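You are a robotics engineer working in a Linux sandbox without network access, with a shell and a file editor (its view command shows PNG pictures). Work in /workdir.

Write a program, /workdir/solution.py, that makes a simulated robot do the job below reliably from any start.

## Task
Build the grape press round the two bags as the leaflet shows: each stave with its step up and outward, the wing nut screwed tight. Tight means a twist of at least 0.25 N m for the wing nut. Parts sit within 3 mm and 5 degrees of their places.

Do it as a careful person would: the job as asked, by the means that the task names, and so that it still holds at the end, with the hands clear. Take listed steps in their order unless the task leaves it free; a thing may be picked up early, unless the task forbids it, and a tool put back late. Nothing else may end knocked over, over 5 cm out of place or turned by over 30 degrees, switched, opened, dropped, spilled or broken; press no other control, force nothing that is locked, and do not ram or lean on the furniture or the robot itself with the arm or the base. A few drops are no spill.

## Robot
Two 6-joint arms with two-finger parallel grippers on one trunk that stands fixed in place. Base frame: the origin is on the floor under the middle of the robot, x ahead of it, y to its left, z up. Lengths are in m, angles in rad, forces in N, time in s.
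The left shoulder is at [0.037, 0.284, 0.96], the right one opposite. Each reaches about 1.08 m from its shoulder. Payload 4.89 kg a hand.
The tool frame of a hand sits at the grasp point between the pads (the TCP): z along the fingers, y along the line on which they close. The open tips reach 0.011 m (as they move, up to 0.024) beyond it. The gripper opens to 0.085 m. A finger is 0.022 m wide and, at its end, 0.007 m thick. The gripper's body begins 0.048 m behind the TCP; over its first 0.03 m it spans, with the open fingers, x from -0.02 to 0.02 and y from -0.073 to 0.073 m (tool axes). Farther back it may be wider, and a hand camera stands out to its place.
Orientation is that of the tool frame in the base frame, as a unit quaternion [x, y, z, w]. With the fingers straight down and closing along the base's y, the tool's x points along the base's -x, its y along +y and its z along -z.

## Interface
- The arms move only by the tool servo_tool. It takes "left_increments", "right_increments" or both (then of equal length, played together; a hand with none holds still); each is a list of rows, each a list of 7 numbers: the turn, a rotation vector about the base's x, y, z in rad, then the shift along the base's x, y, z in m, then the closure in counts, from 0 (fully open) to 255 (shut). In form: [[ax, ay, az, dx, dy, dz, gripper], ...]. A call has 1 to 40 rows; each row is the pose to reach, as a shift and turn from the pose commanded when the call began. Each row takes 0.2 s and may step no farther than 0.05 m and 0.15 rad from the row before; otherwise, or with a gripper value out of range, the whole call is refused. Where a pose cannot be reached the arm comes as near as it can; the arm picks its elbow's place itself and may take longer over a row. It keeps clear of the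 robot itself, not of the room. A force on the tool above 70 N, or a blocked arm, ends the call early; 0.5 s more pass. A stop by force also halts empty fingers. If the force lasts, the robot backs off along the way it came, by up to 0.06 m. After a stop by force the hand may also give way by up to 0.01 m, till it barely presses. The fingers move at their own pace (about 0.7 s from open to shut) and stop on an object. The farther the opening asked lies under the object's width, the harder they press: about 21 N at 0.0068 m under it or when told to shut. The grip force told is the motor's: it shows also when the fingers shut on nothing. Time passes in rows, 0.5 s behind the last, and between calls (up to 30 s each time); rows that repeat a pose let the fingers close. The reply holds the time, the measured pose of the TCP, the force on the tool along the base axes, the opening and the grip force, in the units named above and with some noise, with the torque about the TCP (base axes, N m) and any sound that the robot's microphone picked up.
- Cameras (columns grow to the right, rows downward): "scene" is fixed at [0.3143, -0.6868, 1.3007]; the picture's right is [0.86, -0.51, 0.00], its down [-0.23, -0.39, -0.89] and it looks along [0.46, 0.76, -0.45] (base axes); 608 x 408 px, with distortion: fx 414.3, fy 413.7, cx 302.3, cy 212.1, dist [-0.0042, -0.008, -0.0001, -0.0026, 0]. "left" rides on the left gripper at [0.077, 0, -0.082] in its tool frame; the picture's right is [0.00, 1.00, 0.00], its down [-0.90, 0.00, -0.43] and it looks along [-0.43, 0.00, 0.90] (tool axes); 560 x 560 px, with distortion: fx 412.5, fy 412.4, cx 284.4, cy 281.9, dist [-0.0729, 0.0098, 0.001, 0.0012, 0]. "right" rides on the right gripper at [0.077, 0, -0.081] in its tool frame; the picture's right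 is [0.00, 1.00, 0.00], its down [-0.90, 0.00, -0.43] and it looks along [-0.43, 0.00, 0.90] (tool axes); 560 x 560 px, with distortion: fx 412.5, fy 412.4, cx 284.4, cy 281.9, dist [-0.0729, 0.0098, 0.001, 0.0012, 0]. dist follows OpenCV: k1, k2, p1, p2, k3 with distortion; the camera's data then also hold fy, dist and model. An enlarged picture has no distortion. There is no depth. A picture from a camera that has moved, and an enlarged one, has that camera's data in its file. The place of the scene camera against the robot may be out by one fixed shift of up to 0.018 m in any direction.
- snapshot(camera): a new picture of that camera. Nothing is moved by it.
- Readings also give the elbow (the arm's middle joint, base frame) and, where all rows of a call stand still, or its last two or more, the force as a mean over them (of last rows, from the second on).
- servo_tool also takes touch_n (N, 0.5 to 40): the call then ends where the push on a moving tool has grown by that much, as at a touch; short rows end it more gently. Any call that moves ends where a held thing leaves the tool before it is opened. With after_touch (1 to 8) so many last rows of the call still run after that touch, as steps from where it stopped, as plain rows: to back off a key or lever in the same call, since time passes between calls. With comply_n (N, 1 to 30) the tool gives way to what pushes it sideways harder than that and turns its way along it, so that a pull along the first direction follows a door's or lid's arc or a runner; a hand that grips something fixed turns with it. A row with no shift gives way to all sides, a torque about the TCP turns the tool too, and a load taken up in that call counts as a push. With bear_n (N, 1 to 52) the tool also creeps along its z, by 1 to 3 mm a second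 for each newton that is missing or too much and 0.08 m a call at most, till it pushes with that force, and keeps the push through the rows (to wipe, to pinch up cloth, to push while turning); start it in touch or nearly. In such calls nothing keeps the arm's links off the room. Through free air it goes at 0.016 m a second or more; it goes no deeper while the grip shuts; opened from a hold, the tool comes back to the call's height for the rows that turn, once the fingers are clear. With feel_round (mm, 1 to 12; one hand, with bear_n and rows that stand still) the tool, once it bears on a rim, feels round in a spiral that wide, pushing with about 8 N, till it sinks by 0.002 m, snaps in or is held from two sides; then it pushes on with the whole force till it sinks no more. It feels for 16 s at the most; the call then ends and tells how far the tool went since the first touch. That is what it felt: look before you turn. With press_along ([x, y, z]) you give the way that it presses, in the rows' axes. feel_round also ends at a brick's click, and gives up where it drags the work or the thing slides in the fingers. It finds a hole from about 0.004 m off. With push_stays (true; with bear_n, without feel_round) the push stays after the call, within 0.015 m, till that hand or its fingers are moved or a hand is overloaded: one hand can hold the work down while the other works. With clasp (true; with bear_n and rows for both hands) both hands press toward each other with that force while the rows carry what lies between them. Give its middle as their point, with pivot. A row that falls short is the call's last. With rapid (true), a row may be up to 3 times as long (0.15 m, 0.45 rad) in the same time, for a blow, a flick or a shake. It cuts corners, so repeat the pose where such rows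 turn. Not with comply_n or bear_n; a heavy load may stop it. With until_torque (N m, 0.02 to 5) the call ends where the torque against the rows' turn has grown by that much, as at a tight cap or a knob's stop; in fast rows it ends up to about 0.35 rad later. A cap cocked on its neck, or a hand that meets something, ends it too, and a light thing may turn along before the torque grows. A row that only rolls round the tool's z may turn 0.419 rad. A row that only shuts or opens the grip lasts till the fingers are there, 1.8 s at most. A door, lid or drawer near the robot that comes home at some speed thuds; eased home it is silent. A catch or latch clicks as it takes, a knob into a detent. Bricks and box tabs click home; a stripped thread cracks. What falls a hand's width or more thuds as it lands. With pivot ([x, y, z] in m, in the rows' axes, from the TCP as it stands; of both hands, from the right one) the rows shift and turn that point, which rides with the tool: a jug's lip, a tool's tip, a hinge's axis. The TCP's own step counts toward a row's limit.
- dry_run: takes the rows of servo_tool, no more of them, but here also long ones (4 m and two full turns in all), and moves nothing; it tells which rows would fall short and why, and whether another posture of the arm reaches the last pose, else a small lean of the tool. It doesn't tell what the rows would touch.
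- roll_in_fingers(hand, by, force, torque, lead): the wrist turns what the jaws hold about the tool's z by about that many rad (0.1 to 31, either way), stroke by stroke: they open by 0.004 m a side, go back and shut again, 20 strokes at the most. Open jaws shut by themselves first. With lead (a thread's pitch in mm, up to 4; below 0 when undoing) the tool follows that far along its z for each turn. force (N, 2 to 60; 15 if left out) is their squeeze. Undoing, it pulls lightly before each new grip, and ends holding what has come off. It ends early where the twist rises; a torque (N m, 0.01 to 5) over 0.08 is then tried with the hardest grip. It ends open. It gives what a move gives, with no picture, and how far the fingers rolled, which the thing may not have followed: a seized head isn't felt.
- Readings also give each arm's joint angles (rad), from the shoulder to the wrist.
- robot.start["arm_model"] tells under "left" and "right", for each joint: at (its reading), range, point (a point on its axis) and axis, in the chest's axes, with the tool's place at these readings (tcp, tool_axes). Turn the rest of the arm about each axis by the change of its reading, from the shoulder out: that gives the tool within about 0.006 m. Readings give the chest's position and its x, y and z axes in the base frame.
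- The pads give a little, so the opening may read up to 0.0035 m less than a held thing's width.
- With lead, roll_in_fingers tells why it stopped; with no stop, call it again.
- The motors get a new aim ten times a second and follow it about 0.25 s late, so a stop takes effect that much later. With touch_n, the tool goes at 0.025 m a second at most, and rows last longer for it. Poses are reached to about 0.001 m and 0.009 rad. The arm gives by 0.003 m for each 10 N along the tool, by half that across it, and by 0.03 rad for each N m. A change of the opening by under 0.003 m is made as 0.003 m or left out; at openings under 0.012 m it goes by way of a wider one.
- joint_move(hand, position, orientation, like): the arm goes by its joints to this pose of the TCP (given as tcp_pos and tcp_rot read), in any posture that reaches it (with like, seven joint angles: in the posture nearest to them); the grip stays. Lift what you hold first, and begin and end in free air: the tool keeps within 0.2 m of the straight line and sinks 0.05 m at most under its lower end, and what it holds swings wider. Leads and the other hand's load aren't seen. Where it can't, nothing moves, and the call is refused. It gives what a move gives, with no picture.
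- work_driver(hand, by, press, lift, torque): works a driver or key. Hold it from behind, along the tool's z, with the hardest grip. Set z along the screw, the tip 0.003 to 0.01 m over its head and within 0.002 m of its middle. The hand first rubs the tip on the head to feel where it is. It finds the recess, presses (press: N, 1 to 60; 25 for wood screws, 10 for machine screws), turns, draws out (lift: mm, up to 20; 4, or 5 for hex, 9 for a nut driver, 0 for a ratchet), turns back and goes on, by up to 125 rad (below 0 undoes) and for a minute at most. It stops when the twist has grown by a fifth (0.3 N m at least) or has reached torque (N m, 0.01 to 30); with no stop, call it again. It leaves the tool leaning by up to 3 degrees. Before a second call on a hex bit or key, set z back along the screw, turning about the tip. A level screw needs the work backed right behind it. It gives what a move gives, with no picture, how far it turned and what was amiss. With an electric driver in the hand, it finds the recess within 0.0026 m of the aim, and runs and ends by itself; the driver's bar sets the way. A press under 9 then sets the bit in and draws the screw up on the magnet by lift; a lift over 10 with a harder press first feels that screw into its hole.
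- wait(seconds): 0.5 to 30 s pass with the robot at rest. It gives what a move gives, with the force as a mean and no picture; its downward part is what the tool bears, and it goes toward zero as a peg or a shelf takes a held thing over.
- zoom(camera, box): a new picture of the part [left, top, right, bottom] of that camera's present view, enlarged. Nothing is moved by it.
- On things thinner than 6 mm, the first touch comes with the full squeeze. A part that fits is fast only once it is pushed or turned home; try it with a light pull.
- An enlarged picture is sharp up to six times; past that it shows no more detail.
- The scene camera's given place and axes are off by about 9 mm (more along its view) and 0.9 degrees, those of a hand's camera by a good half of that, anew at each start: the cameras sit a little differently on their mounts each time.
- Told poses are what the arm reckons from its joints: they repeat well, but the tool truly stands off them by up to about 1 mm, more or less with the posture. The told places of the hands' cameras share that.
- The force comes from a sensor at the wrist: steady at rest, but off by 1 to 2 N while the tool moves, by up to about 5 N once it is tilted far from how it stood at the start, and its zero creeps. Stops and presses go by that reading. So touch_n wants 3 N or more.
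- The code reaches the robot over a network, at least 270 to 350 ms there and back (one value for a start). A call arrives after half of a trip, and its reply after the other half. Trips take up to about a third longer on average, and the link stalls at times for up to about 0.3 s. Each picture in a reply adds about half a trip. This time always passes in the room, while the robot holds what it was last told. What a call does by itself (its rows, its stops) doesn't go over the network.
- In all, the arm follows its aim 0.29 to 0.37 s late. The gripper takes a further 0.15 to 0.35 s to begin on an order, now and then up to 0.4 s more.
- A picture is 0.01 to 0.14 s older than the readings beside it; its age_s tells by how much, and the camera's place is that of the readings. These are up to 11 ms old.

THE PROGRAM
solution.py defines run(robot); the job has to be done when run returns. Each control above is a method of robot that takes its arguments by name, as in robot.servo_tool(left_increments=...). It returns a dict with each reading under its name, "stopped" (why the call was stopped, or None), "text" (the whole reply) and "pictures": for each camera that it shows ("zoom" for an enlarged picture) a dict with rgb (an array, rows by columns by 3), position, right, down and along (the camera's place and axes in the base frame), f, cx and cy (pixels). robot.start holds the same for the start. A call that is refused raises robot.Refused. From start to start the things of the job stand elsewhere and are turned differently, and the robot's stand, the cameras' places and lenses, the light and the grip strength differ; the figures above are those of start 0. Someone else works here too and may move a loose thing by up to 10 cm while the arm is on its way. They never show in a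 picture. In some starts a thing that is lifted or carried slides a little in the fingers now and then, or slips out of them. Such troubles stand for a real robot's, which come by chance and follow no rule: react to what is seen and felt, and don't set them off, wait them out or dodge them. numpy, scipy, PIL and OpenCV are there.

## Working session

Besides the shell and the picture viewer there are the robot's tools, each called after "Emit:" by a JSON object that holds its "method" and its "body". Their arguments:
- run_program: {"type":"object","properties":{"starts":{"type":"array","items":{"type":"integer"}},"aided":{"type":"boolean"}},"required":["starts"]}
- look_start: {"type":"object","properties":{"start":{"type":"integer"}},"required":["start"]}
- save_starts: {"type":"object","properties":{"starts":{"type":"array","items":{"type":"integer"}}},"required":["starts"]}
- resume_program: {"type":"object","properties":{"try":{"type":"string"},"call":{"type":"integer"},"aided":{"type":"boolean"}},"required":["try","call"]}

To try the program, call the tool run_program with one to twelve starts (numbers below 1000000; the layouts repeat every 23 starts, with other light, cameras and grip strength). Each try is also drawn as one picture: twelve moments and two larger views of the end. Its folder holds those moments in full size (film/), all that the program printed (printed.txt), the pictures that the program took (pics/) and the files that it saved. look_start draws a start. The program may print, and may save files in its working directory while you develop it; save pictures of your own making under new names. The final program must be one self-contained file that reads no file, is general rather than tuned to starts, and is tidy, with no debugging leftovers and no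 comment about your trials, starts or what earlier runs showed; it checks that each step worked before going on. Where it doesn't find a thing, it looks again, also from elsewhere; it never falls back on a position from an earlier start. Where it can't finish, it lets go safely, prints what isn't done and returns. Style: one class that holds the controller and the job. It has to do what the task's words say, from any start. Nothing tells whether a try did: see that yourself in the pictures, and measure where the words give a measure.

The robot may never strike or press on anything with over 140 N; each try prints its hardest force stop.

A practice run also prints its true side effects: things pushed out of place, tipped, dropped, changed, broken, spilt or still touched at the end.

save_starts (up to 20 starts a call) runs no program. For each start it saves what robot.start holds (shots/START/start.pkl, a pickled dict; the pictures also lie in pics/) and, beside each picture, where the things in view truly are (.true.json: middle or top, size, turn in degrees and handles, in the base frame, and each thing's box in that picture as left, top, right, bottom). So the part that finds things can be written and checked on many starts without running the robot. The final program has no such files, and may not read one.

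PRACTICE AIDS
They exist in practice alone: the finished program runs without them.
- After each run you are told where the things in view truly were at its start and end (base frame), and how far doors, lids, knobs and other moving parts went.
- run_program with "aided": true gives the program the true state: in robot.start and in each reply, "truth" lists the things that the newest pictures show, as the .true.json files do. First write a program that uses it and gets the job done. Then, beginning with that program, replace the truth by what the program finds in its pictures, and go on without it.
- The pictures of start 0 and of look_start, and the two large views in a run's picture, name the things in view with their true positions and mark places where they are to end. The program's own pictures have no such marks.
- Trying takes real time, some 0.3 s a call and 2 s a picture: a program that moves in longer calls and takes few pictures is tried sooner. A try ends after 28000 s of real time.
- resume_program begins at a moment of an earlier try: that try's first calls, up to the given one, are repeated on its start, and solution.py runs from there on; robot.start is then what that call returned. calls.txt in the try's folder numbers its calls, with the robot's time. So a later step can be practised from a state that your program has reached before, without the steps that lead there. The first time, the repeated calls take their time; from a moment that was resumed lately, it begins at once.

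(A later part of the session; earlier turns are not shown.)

```bash
cd /workdir; cat src/00_head* src/05_init* src/10_geometry* src/20_arm*
```

```text
"""Builds the grape press: bags, staves, hoop, boards, block and wing nut, in the leaflet's order.

Every part is known as a set of convex pieces. These serve to find it in the hand cameras'
pictures (colour first, then its outline), to plan grips that are in reach and clear of the rest,
and to see how it sits in the fingers and in the press. Poses are 4 x 4 matrices in the base frame.
"""
from itertools import takewhile
from types import SimpleNamespace as Record

import cv2
import numpy as np
from numpy.linalg import inv, norm
from scipy.optimize import least_squares, linear_sum_assignment
from scipy.spatial import ConvexHull
from scipy.spatial.transform import Rotation

HANDS = ("left", "right")
TABLE = 0.74                          # height of the table top
TABLE_EDGE = 0.605                    # its near edge
TIPPING = (0.72, 0.83)                # between these x a part may be set on its edge
LEAFLET = 1.01                        # about where the leaflet's stand begins
AREA = (0.58, 1.16, -0.66, 0.78)      # where parts may lie: x from, x to, y from, y to

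# The press, from the table up; its x axis points away from the spout.
FLOOR = 0.034
RING_TOP = 0.0535
SPINDLE_TOP = 0.181
THREAD_TOP = 0.170                    # where the nut comes to rest before it is turned
SOCKET_RADIUS = 0.061
BAG_TOP = FLOOR + 0.068
STEP_TOP = FLOOR + 0.084
STAVE_TOP = FLOOR + 0.108
BATTEN_TOP = BAG_TOP + 0.028
BLOCK_TOP = BATTEN_TOP + 0.030
STAVE_PITCH = 0.036                   # between the slots of a rack
RACK_FLOOR = 0.006
RACK_TOP = 0.0255
THREAD_PITCH = 0.002
TWIST = 0.25                          # that the nut needs, in N m

TRAVEL = TABLE + SPINDLE_TOP + 0.014  # nothing that travels hangs lower than this
SAG = 0.025                           # more, for a bare hand or a wide part, which may swing down
FULL_REACH = 0.808                    # from shoulder to wrist, with the elbow still a little bent
WRIST_OFFSET = 0.134                  # of the wrist from the arm's plane, inward
FULL_ROLL = 2.95                      # of the last joint, either way
STEEPEST = 1.0                        # lean of the tool, with the wrist still clear of the table
OPEN = 0.085
RELEASE = 0.005                       # how much wider than a part the fingers open to let it go
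SURE = 0.6                            # the share of an outline that must lie on edges for a thing to count as seen
TRIES = 10                            # at getting one part to its place
SHIFTS = (0, 0.04, -0.04)             # of the viewpoints, from one look at the table to the next
SEARCH = np.array([(0, 0), (0, 0), (1, 0), (-1, 0), (0, 1), (0, -1), (2, 0), (-2, 0)])   # tries at a hole
LEANS = np.radians([0] + [side * lean for lean in (4, 7, 10, 14, 18, 23, 28, 34, 40, 46) for side in (1, -1)])
SLANTS = (0, -0.13, 0.13, -0.24, 0.24)

COUNT = {"rack": 2, "board": 2, "block": 1, "bag": 2, "hoop": 1, "nut": 1, "stave": 12}
ENTRY = {"bag": RING_TOP, "stave": RING_TOP, "hoop": STAVE_TOP, "board": STAVE_TOP,
         "block": SPINDLE_TOP, "nut": SPINDLE_TOP}      # where a part's foot meets its guides
COLOUR = {"press": "red", "nut": "red", "bag": "purple", "hoop": "black",
          "stave": "wood", "board": "wood", "block": "wood", "rack": "wood"}


class GrapePress:
    def __init__(self, robot):
        self.robot = robot
        self.shapes = self.part_shapes()
        self.tool, self.width, self.reading = {}, {}, None
        self.note(robot.start)
        self.opening = dict.fromkeys(HANDS, OPEN)           # as ordered
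        self.held = dict.fromkeys(HANDS)                    # the part in a hand, and its pose in the tool frame
        self.shoulder = {hand: np.add(robot.start["chest position"], robot.start["arm_model"][hand]["point"][0])
                         for hand in HANDS}
        self.mount = {hand: inv(self.tool[hand]) @ self.told_camera(robot.start["pictures"][hand]) for hand in HANDS}
        self.mount_error = {hand: np.eye(4) for hand in HANDS}
        self.calibrated = set()
        self.grey = {}
        self.clouds = {}
        self.random = np.random.default_rng(0)
        self.failed = []                                    # tool poses at which a fallen part couldn't be had
        self.press = {}                                     # its pose as each arm reckons it
        self.things = []                                    # all else on the table

    # ------------------------------------------------------------------ geometry

    @staticmethod
    def pose(at=(0, 0, 0), yaw=0.0, turn=None):
        """A pose from a position and a yaw, or a rotation vector."""
        T = np.eye(4)
        T[:3, :3] = cv2.Rodrigues(np.array((0, 0, yaw) if turn is None else turn, float))[0]
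        T[:3, 3] = at
        return T

    @staticmethod
    def put(T, points):
        return np.asarray(points, float) @ T[:3, :3].T + T[:3, 3]

    @staticmethod
    def turn_of(T):
        return Rotation.from_matrix(T[:3, :3]).as_rotvec()

    @staticmethod
    def yaw_of(T):
        return np.arctan2(T[1, 0], T[0, 0])

    @classmethod
    def near(cls, A, B, distance, angle):
        return norm(A[:3, 3] - B[:3, 3]) < distance and norm(cls.turn_of(inv(A) @ B)) < angle

    @staticmethod
    def wrap(angle):
        return (angle + np.pi) % (2 * np.pi) - np.pi

    @staticmethod
    def prism(outline, low, high):
        """Corners of an upright prism, from measures in mm."""
        return np.array([(x, y, z) for z in (low, high) for x, y in outline]) / 1000

    @classmethod
    def box(cls, xs, ys, zs):
        return cls.prism([(x, y) for x in xs for y in ys], *zs)

    @staticmethod
    def arc(radius, corners, half=np.pi):
        angles = np.linspace(-half, half, corners + 1)
        return np.c_[radius * np.cos(angles), radius * np.sin(angles)]

    @classmethod
    def part_shapes(cls):
        """Convex pieces of each kind of thing. Bags and boards have their origin on the press's axis."""
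        prism, box, arc = cls.prism, cls.box, cls.arc

        def segment(radius, flat):
            return arc(radius, 16, np.arccos(flat / radius))

        inner, outer = arc(64.2, 36), arc(66.7, 36)
        spout = prism(arc(6, 12), -117, -90)[:, [2, 0, 1]] + (0, 0, 0.035)
        wing = np.r_[box((-4, 4), (15, 26.5), (12, 30.5)), box((-2, 2), (13, 29), (12, 30.5)),
                     box((-2, 2), (15, 26.5), (9.5, 33))]
        sack = arc(1, 20, np.pi / 2)
        feet = [cls.put(cls.pose(yaw=k * 2 * np.pi / 3), box((70, 122), (-11, 11), (0, 4))) for k in range(3)]
        return {
            "press": [np.r_[prism(arc(96, 48), 32, 47.4), prism(arc(90, 48), 27, 32)],
                      cls.put(cls.pose(yaw=np.pi / 12), prism(arc(72, 12), 30, RING_TOP * 1000)),
                      prism(arc(7, 12), 30, SPINDLE_TOP * 1000), spout] + feet,
            "bag": [np.r_[prism(sack * (38.3, 46.6) + (10.4, 0), 3.5, 62), prism(sack * (36, 45) + (11, 0), 1, 64.6),
                          prism(sack * (20, 25) + (13, 0), 0, 66.6)]],
            "tie": [prism(arc(4.7, 16) + (24, 0), 64.7, 68.2),
                    prism(np.r_[arc(0.75, 6) + (24.3, -6.3), arc(0.75, 6) + (28.3, -21.3)], 66.4, 67.2)],
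            "stave": [box((-5, 5), (-12.5, 12.5), (0, 84)),
                      np.r_[box((-5, 1), (-12.5, 12.5), (84, 103)), box((-5, -2), (-12.5, 12.5), (103, 108))]],
            "rack": [box((-21, 21), (-104.7, 104.7), (0, 25.5))],
            "hoop": [prism(np.r_[inner[k:k + 2], outer[k:k + 2]], 0, 15.5) for k in range(36)]
                    + [box((-5.8, 5.8), (side * 66, side * 89.6), (0.5, 15)) for side in (-1, 1)],
            "board": [prism(segment(53.4, 8.8), 0, 11.6), box((18, 30), (-30, 30), (11.6, 27.4))],
            "block": [prism(arc(29, 32), 0, 30)],
            "nut": [prism(arc(20, 24), 0, 4.7), prism(arc(14, 24), 4.7, 26)] + [wing, wing * (1, -1, 1)],
        }

    @staticmethod
    def tip(width):
        """How far the finger tips reach beyond the tool's centre point at this opening."""
        return np.sqrt(0.0575 ** 2 - (width / 2 - 0.0055) ** 2) - 0.033

    @classmethod
    def hand_shape(cls, width):
        """Convex pieces of the hand at this opening, in the tool frame; the two pads come first."""
        box, y, z = cls.box, width * 500, cls.tip(width) * 1000
        elbow_y, elbow_z = np.interp(y, (0, 20, 42.5), (56, 62, 63)), np.interp(y, (0, 20, 42.5), (-63, -74, -87))
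        knuckle = box((-14.5, 14.5), (y + 1, y + 14), (z - 50, z - 38))
        joint = box((-14.5, 14.5), (y + 19, y + 31), (z - 57, z - 45))
        finger = [box((-11, 11), (y, y + 7.5), (z - 38, z)),
                  box((-7.5, 7.5), (y + 7, y + 13), (z - 38, z - 6)), np.r_[knuckle, joint],
                  np.r_[knuckle, box((-19.5, 19.5), (7, 20), (-84, -62))],
                  np.r_[joint, box((-14, 14), (elbow_y - 24, elbow_y + 7), (elbow_z - 7, elbow_z + 6))]]
        return [piece * (1, side, 1) for piece in finger for side in (1, -1)] + [
            np.r_[box((-18, 18), (-23, 23), (-60, -48)), box((-21, 21), (-44, 44), (-105, -76))],
            cls.prism(cls.arc(41, 12), -200, -92), cls.prism(cls.arc(62, 12), -300, -185),
            box((-57, -28), (-18, 18), (-130, -88)), box((35, 102), (-16, 16), (-130, -84))]

    @staticmethod
    def surface(piece, step):
        """Points spread over the faces of a convex piece, its corners among them."""
        points = [piece]
        for a, b, c in piece[ConvexHull(piece).simplices]:
            count = int(max(norm(b - a), norm(c - a), norm(c - b)) / step) + 1
            u, v = np.mgrid[:count + 1, :count + 1]
            points.append(a + (np.outer(u[u + v <= count], b - a) + np.outer(v[u + v <= count], c - a)) / count)
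        points = np.vstack(points)
        return np.vstack([piece, points[np.unique(np.round(points / step), axis=0, return_index=True)[1]]])

    @staticmethod
    def walls(pieces):
        """Pieces as they hinder a hand that comes from above: the lines round each one's plan, and its top."""
        return [(ConvexHull(piece[:, :2]).equations, piece[:, 2].max()) for piece in pieces]

    @staticmethod
    def room(points, walls):
        """The least level distance from the points to what stands higher than they are; below zero if they meet."""
        points = points[np.argsort(points[:, 2])]
        room = 0.05
        for lines, top in walls:
            lower = points[:np.searchsorted(points[:, 2], top + 0.0004), :2]
            if len(lower):
                room = min(room, (lines[:, :2] @ lower.T + lines[:, 2:]).max(axis=0).min())
        return room

    # ------------------------------------------------------------------ the arms

    def note(self, reading):
        self.reading = reading
        for hand in HANDS:
            turn = Rotation.from_quat(reading[hand + "_tcp_rot"]).as_rotvec()
            self.tool[hand] = self.pose(reading[hand + "_tcp_pos"], turn=turn)
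            self.width[hand] = max(reading[hand + "_width"], 0.0)
        return reading

    @classmethod
    def tool_pose(cls, at, yaw=0.0, lean=(0, 0)):
        """Fingers down and the camera on the robot's side, turned by yaw, then leant by a level rotation vector."""
        return cls.pose(at, turn=(*lean, 0)) @ cls.pose(yaw=yaw) @ np.diag([-1.0, 1, -1, 1])

    def wrist(self, hand, T):
        """The arm's level way ahead for a tool pose, the way of its last link but one, and where that link begins."""
        axis = T[..., :3, 2]
        centre = T[..., :3, 3] - 0.242 * axis
        span = centre - self.shoulder[hand]
        aside = np.arcsin(WRIST_OFFSET / np.maximum(norm(span[..., :2], axis=-1), 0.2))
        heading = np.arctan2(span[..., 1], span[..., 0]) + (aside if hand == "left" else -aside)
        ahead = np.stack([np.cos(heading), np.sin(heading), 0 * heading], axis=-1)
        link = np.cross(axis, np.cross((0, 0, 1), ahead))
        link /= norm(link, axis=-1, keepdims=True)
        return ahead, link, centre - 0.1 * link

    def posture(self, hand, T):
        """The distance from shoulder to wrist and the last joint's roll that a tool pose takes, and the arm's heading."""
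        ahead, link, wrist = self.wrist(hand, T)
        span = wrist - self.shoulder[hand]
        roll = np.arctan2(-(link * T[..., :3, 1]).sum(-1), -(link * T[..., :3, 0]).sum(-1))
        return np.hypot((span * ahead).sum(-1), span[..., 2]), roll, np.arctan2(ahead[..., 1], ahead[..., 0])

    def arm_clear(self, hand, T, walls):
        """Whether the wrist and the forearm, which hang low behind a leaning tool, pass over these things."""
        ahead, _, wrist = self.wrist(hand, T)
        outward = np.cross((0, 0, 1 if hand == "left" else -1), ahead)
        underside = [wrist + WRIST_OFFSET * (out * outward - back * ahead) - (0, 0, 0.08)
                     for out, back in ((0, 0), (0.5, 0), (1, 0), (1, 0.5), (1, 1))]
        return self.room(np.array(underside), walls) > 0.04

    def reaches(self, hand, T, spare=0.0):
        stretch, roll, _ = self.posture(hand, T)
        return (stretch < FULL_REACH - spare) & (abs(roll) < FULL_ROLL)

    def lowest(self, hand):
        """Points in the tool frame that may hang lowest: the pads, the camera and what is held."""
        pieces = self.hand_shape(self.width[hand])
        points = pieces[:4] + pieces[-2:]
        if self.held[hand]:
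            points.append(self.put(self.held[hand].seat, np.vstack(self.shapes[self.held[hand].part.kind])))
        return np.vstack(points)

    def within_reach(self, hand, T, points):
        """The pose, leant away from the shoulder about its lowest point as far as the arm's length asks."""
        leant = T
        for angle in np.arange(0.01, 0.8, 0.01):
            stretch, _, heading = self.posture(hand, leant)
            if stretch <= FULL_REACH:
                break
            hanging = self.put(T, points)
            foot = hanging[hanging[:, 2] < hanging[:, 2].min() + 0.004].mean(axis=0)
            leant = self.pose(foot, turn=angle * np.array([np.sin(heading), -np.cos(heading), 0])) @ self.pose(-foot) @ T
            leant[2, 3] += max(0, hanging[:, 2].min() - self.put(leant, points)[:, 2].min() - 0.002)
        return leant

    def raised(self, hand, T, level=None):
        """The pose moved up, where need be, till nothing on the hand hangs below that level, or that of travel."""
        if level is None:
            level = TRAVEL + (0 if self.held[hand] and self.held[hand].part.kind == "stave" else SAG)
        return self.above(T, max(0, level - self.put(T, self.lowest(hand))[:, 2].min()))

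    def way(self, hand, goals, step, turn=0.1, start=None):
        """Poses from the present one through the goals, the wrist rolling within its range."""
        def numbers(T):
            swing = np.cross((0, 0, -1), T[:3, 2])
            lean = swing * np.arccos(np.clip(-T[2, 2], -1, 1)) / max(norm(swing), 1e-9)
            yaw = self.yaw_of(self.pose(turn=-lean) @ T @ np.diag([-1.0, 1, -1, 1]))
            _, roll, heading = self.posture(hand, T)
            return np.r_[T[:3, 3], heading + roll + self.wrap(yaw - heading - roll), lean[:2]]

        poses, points, here = [], self.lowest(hand), numbers(self.tool[hand] if start is None else start)
        for goal in goals:
            there = numbers(goal)
            count = int(max(norm((there - here)[:3]) / step, norm((there - here)[3:]) / turn)) + 1
            for v in np.linspace(here, there, count + 1)[1:]:
                poses.append(self.within_reach(hand, self.tool_pose(v[:3], v[3], v[4:]), points))
            here = there
        return poses

    def play(self, ways, **options):
        """Runs the hands through their poses, together; a number among them sets a new opening."""
        longest = (0.14, 0.42) if options.get("rapid") else (0.048, 0.145)
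        ways = {hand: list(way) for hand, way in ways.items()}
        while any(ways.values()):
            rows = {}
            for hand, way in ways.items():
                start, last, rows[hand] = self.tool[hand], np.zeros(6), []
                while way and len(rows[hand]) < 36:
                    goal = way.pop(0)
                    if np.isscalar(goal):
                        self.opening[hand], row = goal, last
                    else:
                        turn = self.turn_of(goal @ inv(start))
                        other = turn * (1 - 2 * np.pi / max(norm(turn), 1e-9))
                        row = np.r_[min(turn, other, key=lambda t: norm(t - last[:3])), goal[:3, 3] - start[:3, 3]]
                    count = int(max(norm((row - last)[3:]) / longest[0], norm((row - last)[:3]) / longest[1])) + 1
                    rows[hand] += [[*map(float, r), self.closure(hand)] for r in np.linspace(last, row, count + 1)[1:]]
                    last = row
                    if norm(last[:3]) > 3.6:
                        break
            length = max(map(len, rows.values()))
            increments = {hand + "_increments": r + r[-1:] * (length - len(r)) for hand, r in rows.items() if r}
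            if self.note(self.robot.servo_tool(**increments, **options))["stopped"]:
                break
        return self.reading["stopped"]

    def closure(self, hand):
        return int(round(255 * (1 - np.clip(self.opening[hand], 0, OPEN) / OPEN)))

    def travel(self, goals):
        """Brings hands to these poses by a way that clears the things on the table. Tells whether they got there."""
        ways = {hand: [] for hand in goals}
        for hand, goal in goals.items():
            corners = [self.tool[hand], self.raised(hand, self.tool[hand]), self.raised(hand, goal), goal]
            for start, end in zip(corners, corners[1:]):
                if not np.allclose(start, end, atol=1e-3):
                    leg = self.way(hand, [end], 0.055, 0.3, start)
                    ways[hand] += leg + leg[-1:]
        self.play(ways, rapid=True)
        return all(self.near(self.tool[hand], way[-1], 0.01, 0.1) for hand, way in ways.items() if way)

    def park(self, hand):
        """Takes a hand out of the other's way."""
        aside = self.tool_pose((0.60, 0.55 if hand == "left" else -0.55, 1.10))
        return self.near(self.tool[hand], aside, 0.02, 0.2) or self.travel({hand: aside})

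    def go(self, hand, goal):
        """Brings one hand to a pose, once the other is out of its way."""
        return self.park(HANDS[hand == "left"]) and self.travel({hand: goal})

    def withdraw(self):
        """Opens and parks both hands, beginning with the one that is farther across."""
        self.opening = dict.fromkeys(HANDS, OPEN)
        for hand in sorted(HANDS, key=lambda hand: self.tool[hand][1, 3] / self.shoulder[hand][1]):
            self.park(hand)

    def above(self, T, height):
        return self.pose((0, 0, height)) @ T
```

```bash
cd /workdir; cat src/30_pictures* src/40_finding*
```

```text
    # ------------------------------------------------------------------ pictures

    def look(self, hand):
        view = self.view_of(hand, self.robot.snapshot(camera=hand)["pictures"][hand])
        self.tool[hand] = view.tool
        return view

    def view_of(self, hand, picture):
        """A picture without its distortion, with the camera's told pose and the hand's outline in it."""
        focus = np.array([picture["f"], picture.get("fy", picture["f"])])
        middle = np.array([picture["cx"], picture["cy"]])
        K = np.array([[focus[0], 0, middle[0]], [0, focus[1], middle[1]], [0, 0, 1]])
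        size = picture["rgb"].shape[1::-1]
        maps = cv2.initUndistortRectifyMap(K, np.array(picture.get("dist", [0] * 5), float), None, K, size, cv2.CV_32FC1)
        rgb = cv2.remap(picture["rgb"].astype(np.float32), *maps, cv2.INTER_CUBIC, borderMode=cv2.BORDER_REPLICATE)
        told = self.told_camera(picture)
        view = Record(hand=hand, rgb=cv2.GaussianBlur(rgb, (0, 0), 0.6), focus=focus, middle=middle, told=told,
                      tool=told @ inv(self.mount[hand]), colours=None)
        fingers = [self.put(view.tool, piece) for piece in self.hand_shape(self.width[hand])[:8]]
        rim = 5 if hand in self.calibrated else 45
        view.hidden = cv2.dilate(self.render(view, fingers), np.ones((rim, rim), np.uint8)) > 0
        return view

    @staticmethod
    def told_camera(picture):
        T = np.eye(4)
        axes = np.array([picture["right"], picture["down"], picture["along"]]).T
        T[:3, :3], T[:3, 3] = Rotation.from_matrix(axes).as_matrix(), picture["position"]
        return T

    def camera(self, view):
        return view.told @ self.mount_error[view.hand]

    def project(self, view, points):
        camera = self.camera(view)
        local = (np.asarray(points) - camera[:3, 3]) @ camera[:3, :3]
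        return local[..., :2] / np.maximum(local[..., 2:], 0.01) * view.focus + view.middle

    def render(self, view, pieces):
        mask = np.zeros(view.rgb.shape[:2], np.uint8)
        for piece in pieces:
            corners = np.clip(self.project(view, piece), -5000, 5000).astype(np.float32)
            cv2.fillConvexPoly(mask, np.round(cv2.convexHull(corners) * 16).astype(np.int32), 1, shift=4)
        return mask

    @staticmethod
    def sample(image, pixels, outside=0):
        """The image's values at an array of pixel positions."""
        if not pixels.size:
            return np.zeros(pixels.shape[:-1] + image.shape[2:])
        at = pixels.astype(np.float32).reshape(len(pixels), -1, 2)
        values = cv2.remap(image, at, None, cv2.INTER_LINEAR, borderMode=cv2.BORDER_CONSTANT, borderValue=outside)
        return values.reshape(pixels.shape[:-1] + image.shape[2:])

    def in_sight(self, view, pixels):
        return self.sample(view.hidden.astype(np.float32), pixels, outside=1) < 0.01

    def table_grid(self, area, step, height):
        x, y = np.meshgrid(np.arange(area[0], area[1], step), np.arange(area[2], area[3], step), indexing="ij")
        return np.dstack([x, y, np.full_like(x, TABLE + height)])

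    def balance(self, views):
        """Takes the table's colour in these views of one camera as that camera's grey."""
        grid = self.table_grid((0.66, 1.0, -0.5, 0.6), 0.01, 0).reshape(-1, 3)
        pixels = [self.project(view, grid) for view in views]
        colours = np.vstack([self.sample(v.rgb, p[self.in_sight(v, p)]) for v, p in zip(views, pixels)])
        self.grey[views[0].hand] = np.median(colours, axis=0).astype(np.float32)

    def colours(self, view):
        """How much each pixel looks like each material, from 0 to 1."""
        if view.colours is None:
            balanced = cv2.GaussianBlur(view.rgb, (0, 0), 0.7) / self.grey[view.hand]
            hue, saturation, value = cv2.split(cv2.cvtColor(np.maximum(balanced, 1e-3), cv2.COLOR_RGB2HSV))
            hue = np.where(hue > 180, hue - 360, hue)

            def rise(x, low, high):
                return np.clip((x - low) / (high - low), 0, 1)

            strong = rise(saturation * value, 0.025, 0.05)
            view.colours = {
                "red": strong * rise(hue, -16, -8) * rise(hue, 15, 10) * rise(saturation, 0.2, 0.42),
                "purple": strong * rise(hue, -85, -70) * rise(hue, -10, -18) * rise(saturation, 0.07, 0.16),
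                "black": rise(value, 0.68, 0.48) * rise(saturation * value, 0.11, 0.06),
                "wood": strong * rise(hue, 9, 15) * rise(hue, 58, 48) * rise(saturation, 0.1, 0.21)}
        return view.colours

    # ------------------------------------------------------------------ fitting shapes to pictures

    def uncovered(self, view, points, others):
        """Which points the camera sees past these convex pieces, each given by the planes of its faces."""
        eye, clear = self.camera(view)[:3, 3], np.ones(len(points), bool)
        for planes in others:
            slope = (points - eye) @ planes[:, :3].T
            crossing = (0.0008 - planes[:, 3] - planes[:, :3] @ eye) / np.where(slope == 0, 1e-12, slope)
            clear &= np.where(slope < 0, crossing, 0).max(axis=1) >= np.where(slope < 0, 1, crossing).min(axis=1).clip(max=0.995)
        return clear

    def outline(self, view, pieces, T, others=()):
        """Points on a shape's outline in this view (in its own frame), and the outward normals there."""
        points, normals = [], []
        for piece in pieces:
            pixels = self.project(view, self.put(T, piece))
            a = cv2.convexHull(pixels.astype(np.float32), returnPoints=False)[:, 0]
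            b = np.roll(a, -1)
            along = pixels[b] - pixels[a]
            length = norm(along, axis=1)
            ends = np.cumsum(length)
            marks = np.linspace(0, ends[-1], int(np.clip(ends[-1] / 3, 4, 400)), endpoint=False) + 0.5
            edge = np.minimum(np.searchsorted(ends, marks), len(a) - 1)
            left = ((ends[edge] - marks) / np.maximum(length[edge], 1e-6))[:, None]
            points.append(piece[a[edge]] * left + piece[b[edge]] * (1 - left))
            normals.append(along[edge][:, ::-1] * (1, -1) / np.maximum(length[edge], 1e-6)[:, None])
        points, normals = np.vstack(points), np.vstack(normals)
        pixels = self.project(view, self.put(T, points))
        body = self.render(view, [self.put(T, piece) for piece in pieces]).astype(np.float32)
        keep = (self.sample(body, pixels + 2.5 * normals) < 0.3) & self.in_sight(view, pixels)
        keep[keep] = self.uncovered(view, self.put(T, points[keep]), others)
        return points[keep], normals[keep]

    def edges(self, view, pixels, normals, span, colour=None):
        """The likeliest edge along each normal: where it lies and how far it can be trusted, from 0 to 1."""
        steps = np.arange(-span - 2.5, span + 2.6, 0.5)
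        line = pixels[:, None] + normals[:, None] * steps[:, None]
        profile = self.sample(view.rgb, line) / self.grey[view.hand]
        strength = norm(profile[:, 4:] - profile[:, :-4], axis=2)[:, 2:-2]
        score = np.sqrt(strength[:, 1:-1]) * np.exp(-0.5 * (steps[5:-5] / span) ** 2)
        score *= (strength[:, 1:-1] >= strength[:, 2:]) & (strength[:, 1:-1] > strength[:, :-2])
        score *= self.in_sight(view, line[:, 10:]) & self.in_sight(view, line[:, :-10])
        fits = np.ones_like(score)
        if colour:
            likeness = self.sample(self.colours(view)[colour], line)
            fits = likeness[:, 1:-9] * (1 - 0.7 * likeness[:, 10:])
        rows, best = np.arange(len(pixels)), np.argmax(score * fits, axis=1)
        before, peak, after = (strength[rows, best + k] for k in range(3))
        offset = steps[5 + best] + 0.25 * np.clip((after - before) / (2 * peak - before - after + 1e-6), -1, 1)
        trust = np.clip(peak / 0.1 - 0.3, 0, 1) * np.sqrt(fits[rows, best]) * (score[rows, best] > 0)
        return pixels + normals * offset[:, None], trust

    def observe(self, view, kind, pieces, T, span, others=()):
        """Points on a shape's edges and their normals in the view; where the picture has them, how surely,
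        and by how many pixels the real thing may depart from the shape."""
        def found(points, normals, colour, lumps=0.0):
            placed = self.put(T, points)
            slack = lumps * view.focus[0] / norm(placed - view.told[:3, 3], axis=1)
            reach = max(span, 2 * np.median(slack)) if len(slack) else span
            return points, normals, *self.edges(view, self.project(view, placed), normals, reach, colour), slack

        seen = [found(*self.outline(view, pieces, T, others), COLOUR[kind], 0.001 * (kind == "bag"))]
        if kind == "bag" and T[2, 2] > 0.5:
            seen.append(found(*self.outline(view, self.shapes["tie"], T, others), "wood"))
        if kind == "board" and T[2, 2] > 0.5:
            seen.append(found(*self.outline(view, pieces[1:], T, others), None))
        if kind == "press" and span < 3:
            rims, tangents = self.socket_rims()
            clear = self.uncovered(view, self.put(T, rims), others)
            pixels = self.project(view, self.put(T, rims[clear]))
            along = self.project(view, self.put(T, (rims + 1e-3 * tangents)[clear])) - pixels
            seen.append(found(rims[clear], along[:, ::-1] * (1, -1) / norm(along, axis=1, keepdims=True), None))
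        return (view, *map(np.concatenate, zip(*seen)))

    def fit(self, views, kind, T, spread, spans=(12, 6, 3, 2), others=(), pieces=None, frame=None):
        """Moves a shape until its outline lies on the pictures' edges.

        spread tells how far it may be off: shifts along the frame's axes, then turns about them (by default,
        the base's axes at its middle). Returns the pose and its support: the share of the outline that lies on
        an edge, with more weight on the stretches that tell where the shape is.
        """
        pieces = self.shapes[kind] if pieces is None else pieces
        frame = self.pose(self.put(T, np.vstack(pieces).mean(axis=0))) if frame is None else frame
        others = [ConvexHull(piece).equations for piece in others]
        local, change, prior = inv(frame) @ T, np.zeros(6), np.diag(1 / np.square(spread))

        def moved(c):
            return frame @ self.pose(c[:3], turn=c[3:]) @ local

        def misses(c):
            return np.concatenate([((self.project(v, self.put(moved(c), p)) - q) * n).sum(axis=1)
                                   for v, p, n, q, *_ in seen])

        for span in spans:
            seen = [self.observe(view, kind, pieces, T, span, others) for view in views]
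            trust, slack = (np.concatenate([item[k] for item in seen]) for k in (4, 5))
            if len(trust) < 15:
                return T, 0.0
            miss, step = misses(change), np.zeros(6)
            slopes = np.array([(misses(change + 1e-5 * axis) - miss) / 1e-5 for axis in np.eye(6)]).T
            for scale in (span, span / 2, span / 4, span / 4):
                weights = trust / (1 + ((miss + slopes @ step) / np.maximum(scale, slack)) ** 2)
                weighted = slopes.T * weights / np.maximum(max(1.5, span / 2), 3 * slack) ** 2
                step = -np.linalg.solve(weighted @ slopes + prior, weighted @ miss + prior @ change)
            change += step
            T = moved(change)
        on_edge = (trust > 0.25) & (abs(misses(change)) < 1.5 + slack)
        telling = norm(slopes * spread, axis=1) / (1.5 + slack)
        return T, on_edge @ telling / telling.sum()
    # ------------------------------------------------------------------ finding things

    def footprints(self, views, colour, levels, step):
        """A map of where something of this colour may stand that reaches through both levels."""
        total, count = 0, 0
        for view in views:
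            layers = [self.project(view, self.table_grid(AREA, step, level)) for level in levels]
            seen = self.in_sight(view, layers[0]) & self.in_sight(view, layers[1])
            total += seen * np.minimum(*(self.sample(self.colours(view)[colour], layer) for layer in layers))
            count += seen
        return (total / np.maximum(count, 1)).astype(np.float32)

    def detect(self, views, kind, step=0.002):
        """Poses at which a thing of this kind, standing on the table, matches a coloured patch; the best first."""
        pieces = self.shapes[kind]
        corners = np.vstack(pieces)
        levels = (0.032, 0.046) if kind == "press" else corners[:, 2].max() * np.array([0.15, 0.6])
        middle = np.r_[(corners.min(axis=0) + corners.max(axis=0))[:2] / 2, 0]
        half = int(norm((corners - middle)[:, :2], axis=1).max() / step) + 7
        stamps = []
        for yaw in np.arange(0, 2 * np.pi, np.pi / 24):
            turned = self.pose(yaw=yaw) @ self.pose(-middle)
            fine = np.zeros((4 * half + 2,) * 2, np.uint8)
            for piece in pieces:
                cells = (self.put(turned, piece)[:, 1::-1] / step + half) * 2 + 0.5
                cv2.fillConvexPoly(fine, np.round(cv2.convexHull(cells.astype(np.float32)) * 16).astype(np.int32), 1, shift=4)
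            inside = cv2.resize(fine.astype(np.float32), None, fx=0.5, fy=0.5, interpolation=cv2.INTER_AREA)
            band = abs(cv2.distanceTransform((inside < 0.5).astype(np.uint8), cv2.DIST_L2, 3) - 3.5) < 2
            stamps.append((turned, (inside / inside.sum() - 0.8 * band / band.sum()).astype(np.float32)))
        field = self.footprints(views, COLOUR[kind], levels, step)
        padded = np.pad(field, half)
        count, _, stats, _ = cv2.connectedComponentsWithStats(cv2.dilate((field > 0.35).astype(np.uint8), np.ones((5, 5))))
        found = []
        for left, top, width, height, cells in stats[1:count]:
            if cells < 0.5 * inside.sum():
                continue
            patch = padded[top:top + height + 2 * half, left:left + width + 2 * half]
            scores = np.array([cv2.matchTemplate(patch, stamp, cv2.TM_CCORR) for _, stamp in stamps])
            for _ in range(3):
                k, i, j = np.unravel_index(np.argmax(scores), scores.shape)
                if scores[k, i, j] > 0.25:
                    at = (AREA[0] + (top + i) * step, AREA[2] + (left + j) * step, TABLE)
                    found.append((scores[k, i, j], self.pose(at) @ stamps[k][0]))
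                scores[:, max(i - 15, 0):i + 16, max(j - 15, 0):j + 16] = 0
        return sorted(found, key=lambda item: -item[0])

    @staticmethod
    def socket_rims():
        """Points on the inner and outer top edges of the ring of sockets, and the edges' directions."""
        angles, along = np.repeat(np.arange(12) * np.pi / 6, 7), np.tile(np.linspace(-0.012, 0.012, 7), 12)
        out = np.c_[np.cos(angles), np.sin(angles), 0 * angles]
        tangents = np.cross((0, 0, 1), out)
        points = [out * radius + tangents * along[:, None] + (0, 0, RING_TOP) for radius in (0.0526, 0.0695)]
        return np.vstack(points), np.vstack([tangents] * 2)

    def calibrate(self, hand, views, press):
        """Finds how the hand's camera really sits, and the press with it, from views with different turns."""
        spread = np.array([0.008] * 3 + [0.015] * 3 + [0.05, 0.05, 0.3])
        guess = np.zeros(9)

        def adopt(x):
            self.mount_error[hand] = self.pose(x[:3], turn=x[3:6])
            return press @ self.pose((x[6], x[7], 0), x[8])

        for span in (36, 20, 10, 5, 3, 2, 1.5, 1.5):
            T = adopt(guess)
            seen = [self.observe(view, "press", self.shapes["press"], T, span) for view in views]

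            def misses(x):
                moved = adopt(x)
                return np.concatenate([((self.project(v, self.put(moved, p)) - q) * n).sum(axis=1) * trust
                                       for v, p, n, q, trust, _ in seen] + [0.5 * x / spread])

            solved = least_squares(misses, guess, loss="cauchy", f_scale=span / 4, x_scale=spread, max_nfev=12)
            guess = solved.x
        self.press[hand] = adopt(guess)
        trusted = np.concatenate([item[4] for item in seen]) > 0.25
        return np.mean(trusted & (abs(solved.fun[:-9]) < 1))

    def facing(self, point, yaw, height, back=0.02):
        """A tool pose, its fingers at that height, from which the camera has the point well in view."""
        ahead = np.array([np.cos(yaw), np.sin(yaw), 0])
        return self.tool_pose(np.r_[point[:2], height] - back * ahead, yaw)

    def survey(self, shift=0.0):
        """Pictures of the whole table from above."""
        views = []
        self.withdraw()
        for left, right in ((0.52, -0.42), (0.20, -0.11)):
            self.travel({"left": self.tool_pose((0.73 + shift, left + shift, 1.13)),
                         "right": self.tool_pose((0.73 + shift, right + shift, 1.13))})
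            views += [self.look(hand) for hand in HANDS]
        return views

    def turned_press(self, views, press):
        """The press's pose, turned about its axis till the spout and the feet fall on red, with none beside them."""
        marks = [(-r, y, 0.035, -0.5 if y else 1) for r in (0.104, 0.108, 0.112) for y in (-0.013, 0, 0.013)]
        marks += [(*self.put(self.pose(yaw=k * 2 * np.pi / 3), (0.118, y, 0.004)), 1)
                  for k in range(3) for y in (-0.007, 0.007)]
        marks, yaws, score = np.array(marks), np.radians(np.arange(-180, 180, 2)), 0
        for view in views:
            seen, support = self.fit([view], "press", press, (0.02, 0.02, 1e-5, 1e-5, 1e-5, 1e-5), (20, 10, 5),
                                     pieces=self.shapes["press"][:1])
            points = np.array([self.put(seen @ self.pose(yaw=yaw), marks[:, :3]) for yaw in yaws])
            score += support * self.sample(self.colours(view)["red"], self.project(view, points)) @ marks[:, 3]
        spout_to_robot = 1 + 0.15 * np.cos(yaws + self.yaw_of(press))
        return press @ self.pose(yaw=yaws[np.argmax(score * spout_to_robot)])

    def find_press(self, views):
        """Finds the press, and calibrates both cameras on it."""
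        found = self.detect(views, "press")
        if not found or found[0][0] < 0.5:
            return False
        press = self.turned_press(views, found[0][1])
        for hand, side in (("right", 1), ("left", -1)):
            own = [view for view in views if view.hand == hand
                   and norm(view.tool[:2, 3] - press[:2, 3]) < 0.45]
            for yaw, height in ((-1.2, 1.0), (0.35, 0.955), (1.95, 0.97)):
                self.go(hand, self.facing(press[:3, 3], side * yaw, height))
                own.append(self.look(hand))
            if self.calibrate(hand, own, press) < 0.4:
                self.mount_error[hand] = np.eye(4)
                return False
            self.calibrated.add(hand)
            press = self.press[hand]
        return True

    def pieces(self, kind, T):
        return [self.put(T, piece) for piece in self.shapes[kind]]

    def middle(self, kind, T):
        corners = np.vstack(self.pieces(kind, T))
        return (corners.min(axis=0) + corners.max(axis=0)) / 2

    def surroundings(self, hand, spot, but=None, radius=0.15, with_press=True):
        """The convex pieces that come near a spot: of the press, and of all things but one."""
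        pieces = self.pieces("press", self.press[hand]) if with_press else []
        for thing in self.things:
            if thing is not but:
                pieces += self.pieces(thing.kind, thing.pose)
        return [piece for piece in pieces
                if norm(np.clip(spot[:2], piece[:, :2].min(axis=0), piece[:, :2].max(axis=0)) - spot[:2]) < radius]

    def slots(self, rack):
        return [rack.pose @ self.pose((0, (k - 2.5) * STAVE_PITCH, RACK_FLOOR), np.pi / 2) for k in range(6)]

    def steepest(self, views, spot, count=3):
        """The views that show a spot best: those that have it in sight, the most nearly above it first."""
        def slant(view):
            sight = view.told[:3, 3] - spot
            return norm(sight[:2]) / sight[2]

        showing = [view for view in views if self.in_sight(view, self.project(view, [spot]))[0]]
        return sorted(showing, key=slant)[:count] or views[:1]

    def best_fit(self, views, kind, T, turns, but=None, spread=0.008, spans=(14, 10, 6, 3, 2), pieces=None):
        """The best fit of a thing that stands on the table, begun from each of these turns about its middle."""
        spot = self.middle(kind, T)
        views = self.steepest(views, spot)
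        others = self.surroundings(views[0].hand, spot, but, 0.12)
        spread = (spread, spread, 1e-5, 1e-5, 1e-5, {"block": 1e-5, "stave": 0.05}.get(kind, 0.3))
        fits = [self.fit(views, kind, self.pose(spot, turn) @ self.pose(-spot) @ T, spread, spans, others, pieces)
                for turn in turns]
        return max(fits, key=lambda item: item[1])

    def find_staves(self, views, rack):
        """Lists the staves that stand in a rack, with the side that their steps are on."""
        def wooden(slot):
            points = self.put(slot, self.box((-1, 1), (-8, 8), (75, 98)))
            return np.mean([self.sample(self.colours(view)["wood"], self.project(view, points))
                            for view in self.steepest(views, points.mean(axis=0))]) > 0.6

        post = self.box((-5, 5), (-12.5, 12.5), (0, 95))
        posts = [self.put(inv(rack.pose) @ slot, post) for slot in self.slots(rack) if wooden(slot)]
        rack.pose, _ = self.best_fit(views, "rack", rack.pose, (0,), rack, pieces=self.shapes["rack"] + posts)
        staves = [Record(kind="stave", pose=slot, placed=False) for slot in self.slots(rack) if wooden(slot)]
        self.things += staves
        for stave in staves:
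            stave.pose, stave.support = self.best_fit(views, "stave", stave.pose, (0, np.pi), stave, 0.001, (4, 2, 2))
        for stave in sorted(staves, key=lambda stave: stave.support):
            if stave.support < SURE or self.missing("stave") < 0:
                self.forget(stave)

    def find_parts(self, views):
        """Adds to the list those of the missing things that stand on the table as they should."""
        for kind in COUNT:
            for score, T in self.detect(views, kind) if kind != "stave" and self.missing(kind) else ():
                if score < 0.5 or not self.missing(kind):
                    break
                spot = self.middle(kind, T)
                if self.room(spot[None] * (1, 1, 0), self.walls(self.surroundings("left", spot))) < 0.005:
                    continue
                turns = {"bag": np.arange(10) * np.pi / 5, "nut": (0, np.pi / 2)}.get(kind, (0,))
                T, support = self.best_fit(views, kind, T, turns)
                if support > (0.45 if kind == "rack" else SURE) and (kind != "bag" or self.tied(views, T) >= 0):
                    self.things.append(Record(kind=kind, pose=T, placed=False))
                    if kind == "rack":
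                        self.find_staves(views, self.things[-1])

    def review(self, views):
        """Strikes from the list the loose things that are no longer where they were; with a rack, its staves."""
        for thing in [thing for thing in self.things if not thing.placed]:
            T, support = self.best_fit(views, thing.kind, thing.pose, (0,), thing, 0.003, (8, 4, 2))
            if support < 0.5 or not self.near(T, thing.pose, 0.004, 0.1):
                self.forget(thing)
                for stave in self.every("stave") if thing.kind == "rack" else ():
                    if any(norm((stave.pose - slot)[:3, 3]) < 0.006 for slot in self.slots(thing)):
                        self.forget(stave)

    def every(self, kind):
        return [thing for thing in self.things if thing.kind == kind]

    def missing(self, kind):
        return COUNT[kind] - len(self.every(kind))

    def forget(self, thing):
        self.things = [other for other in self.things if other is not thing]
```

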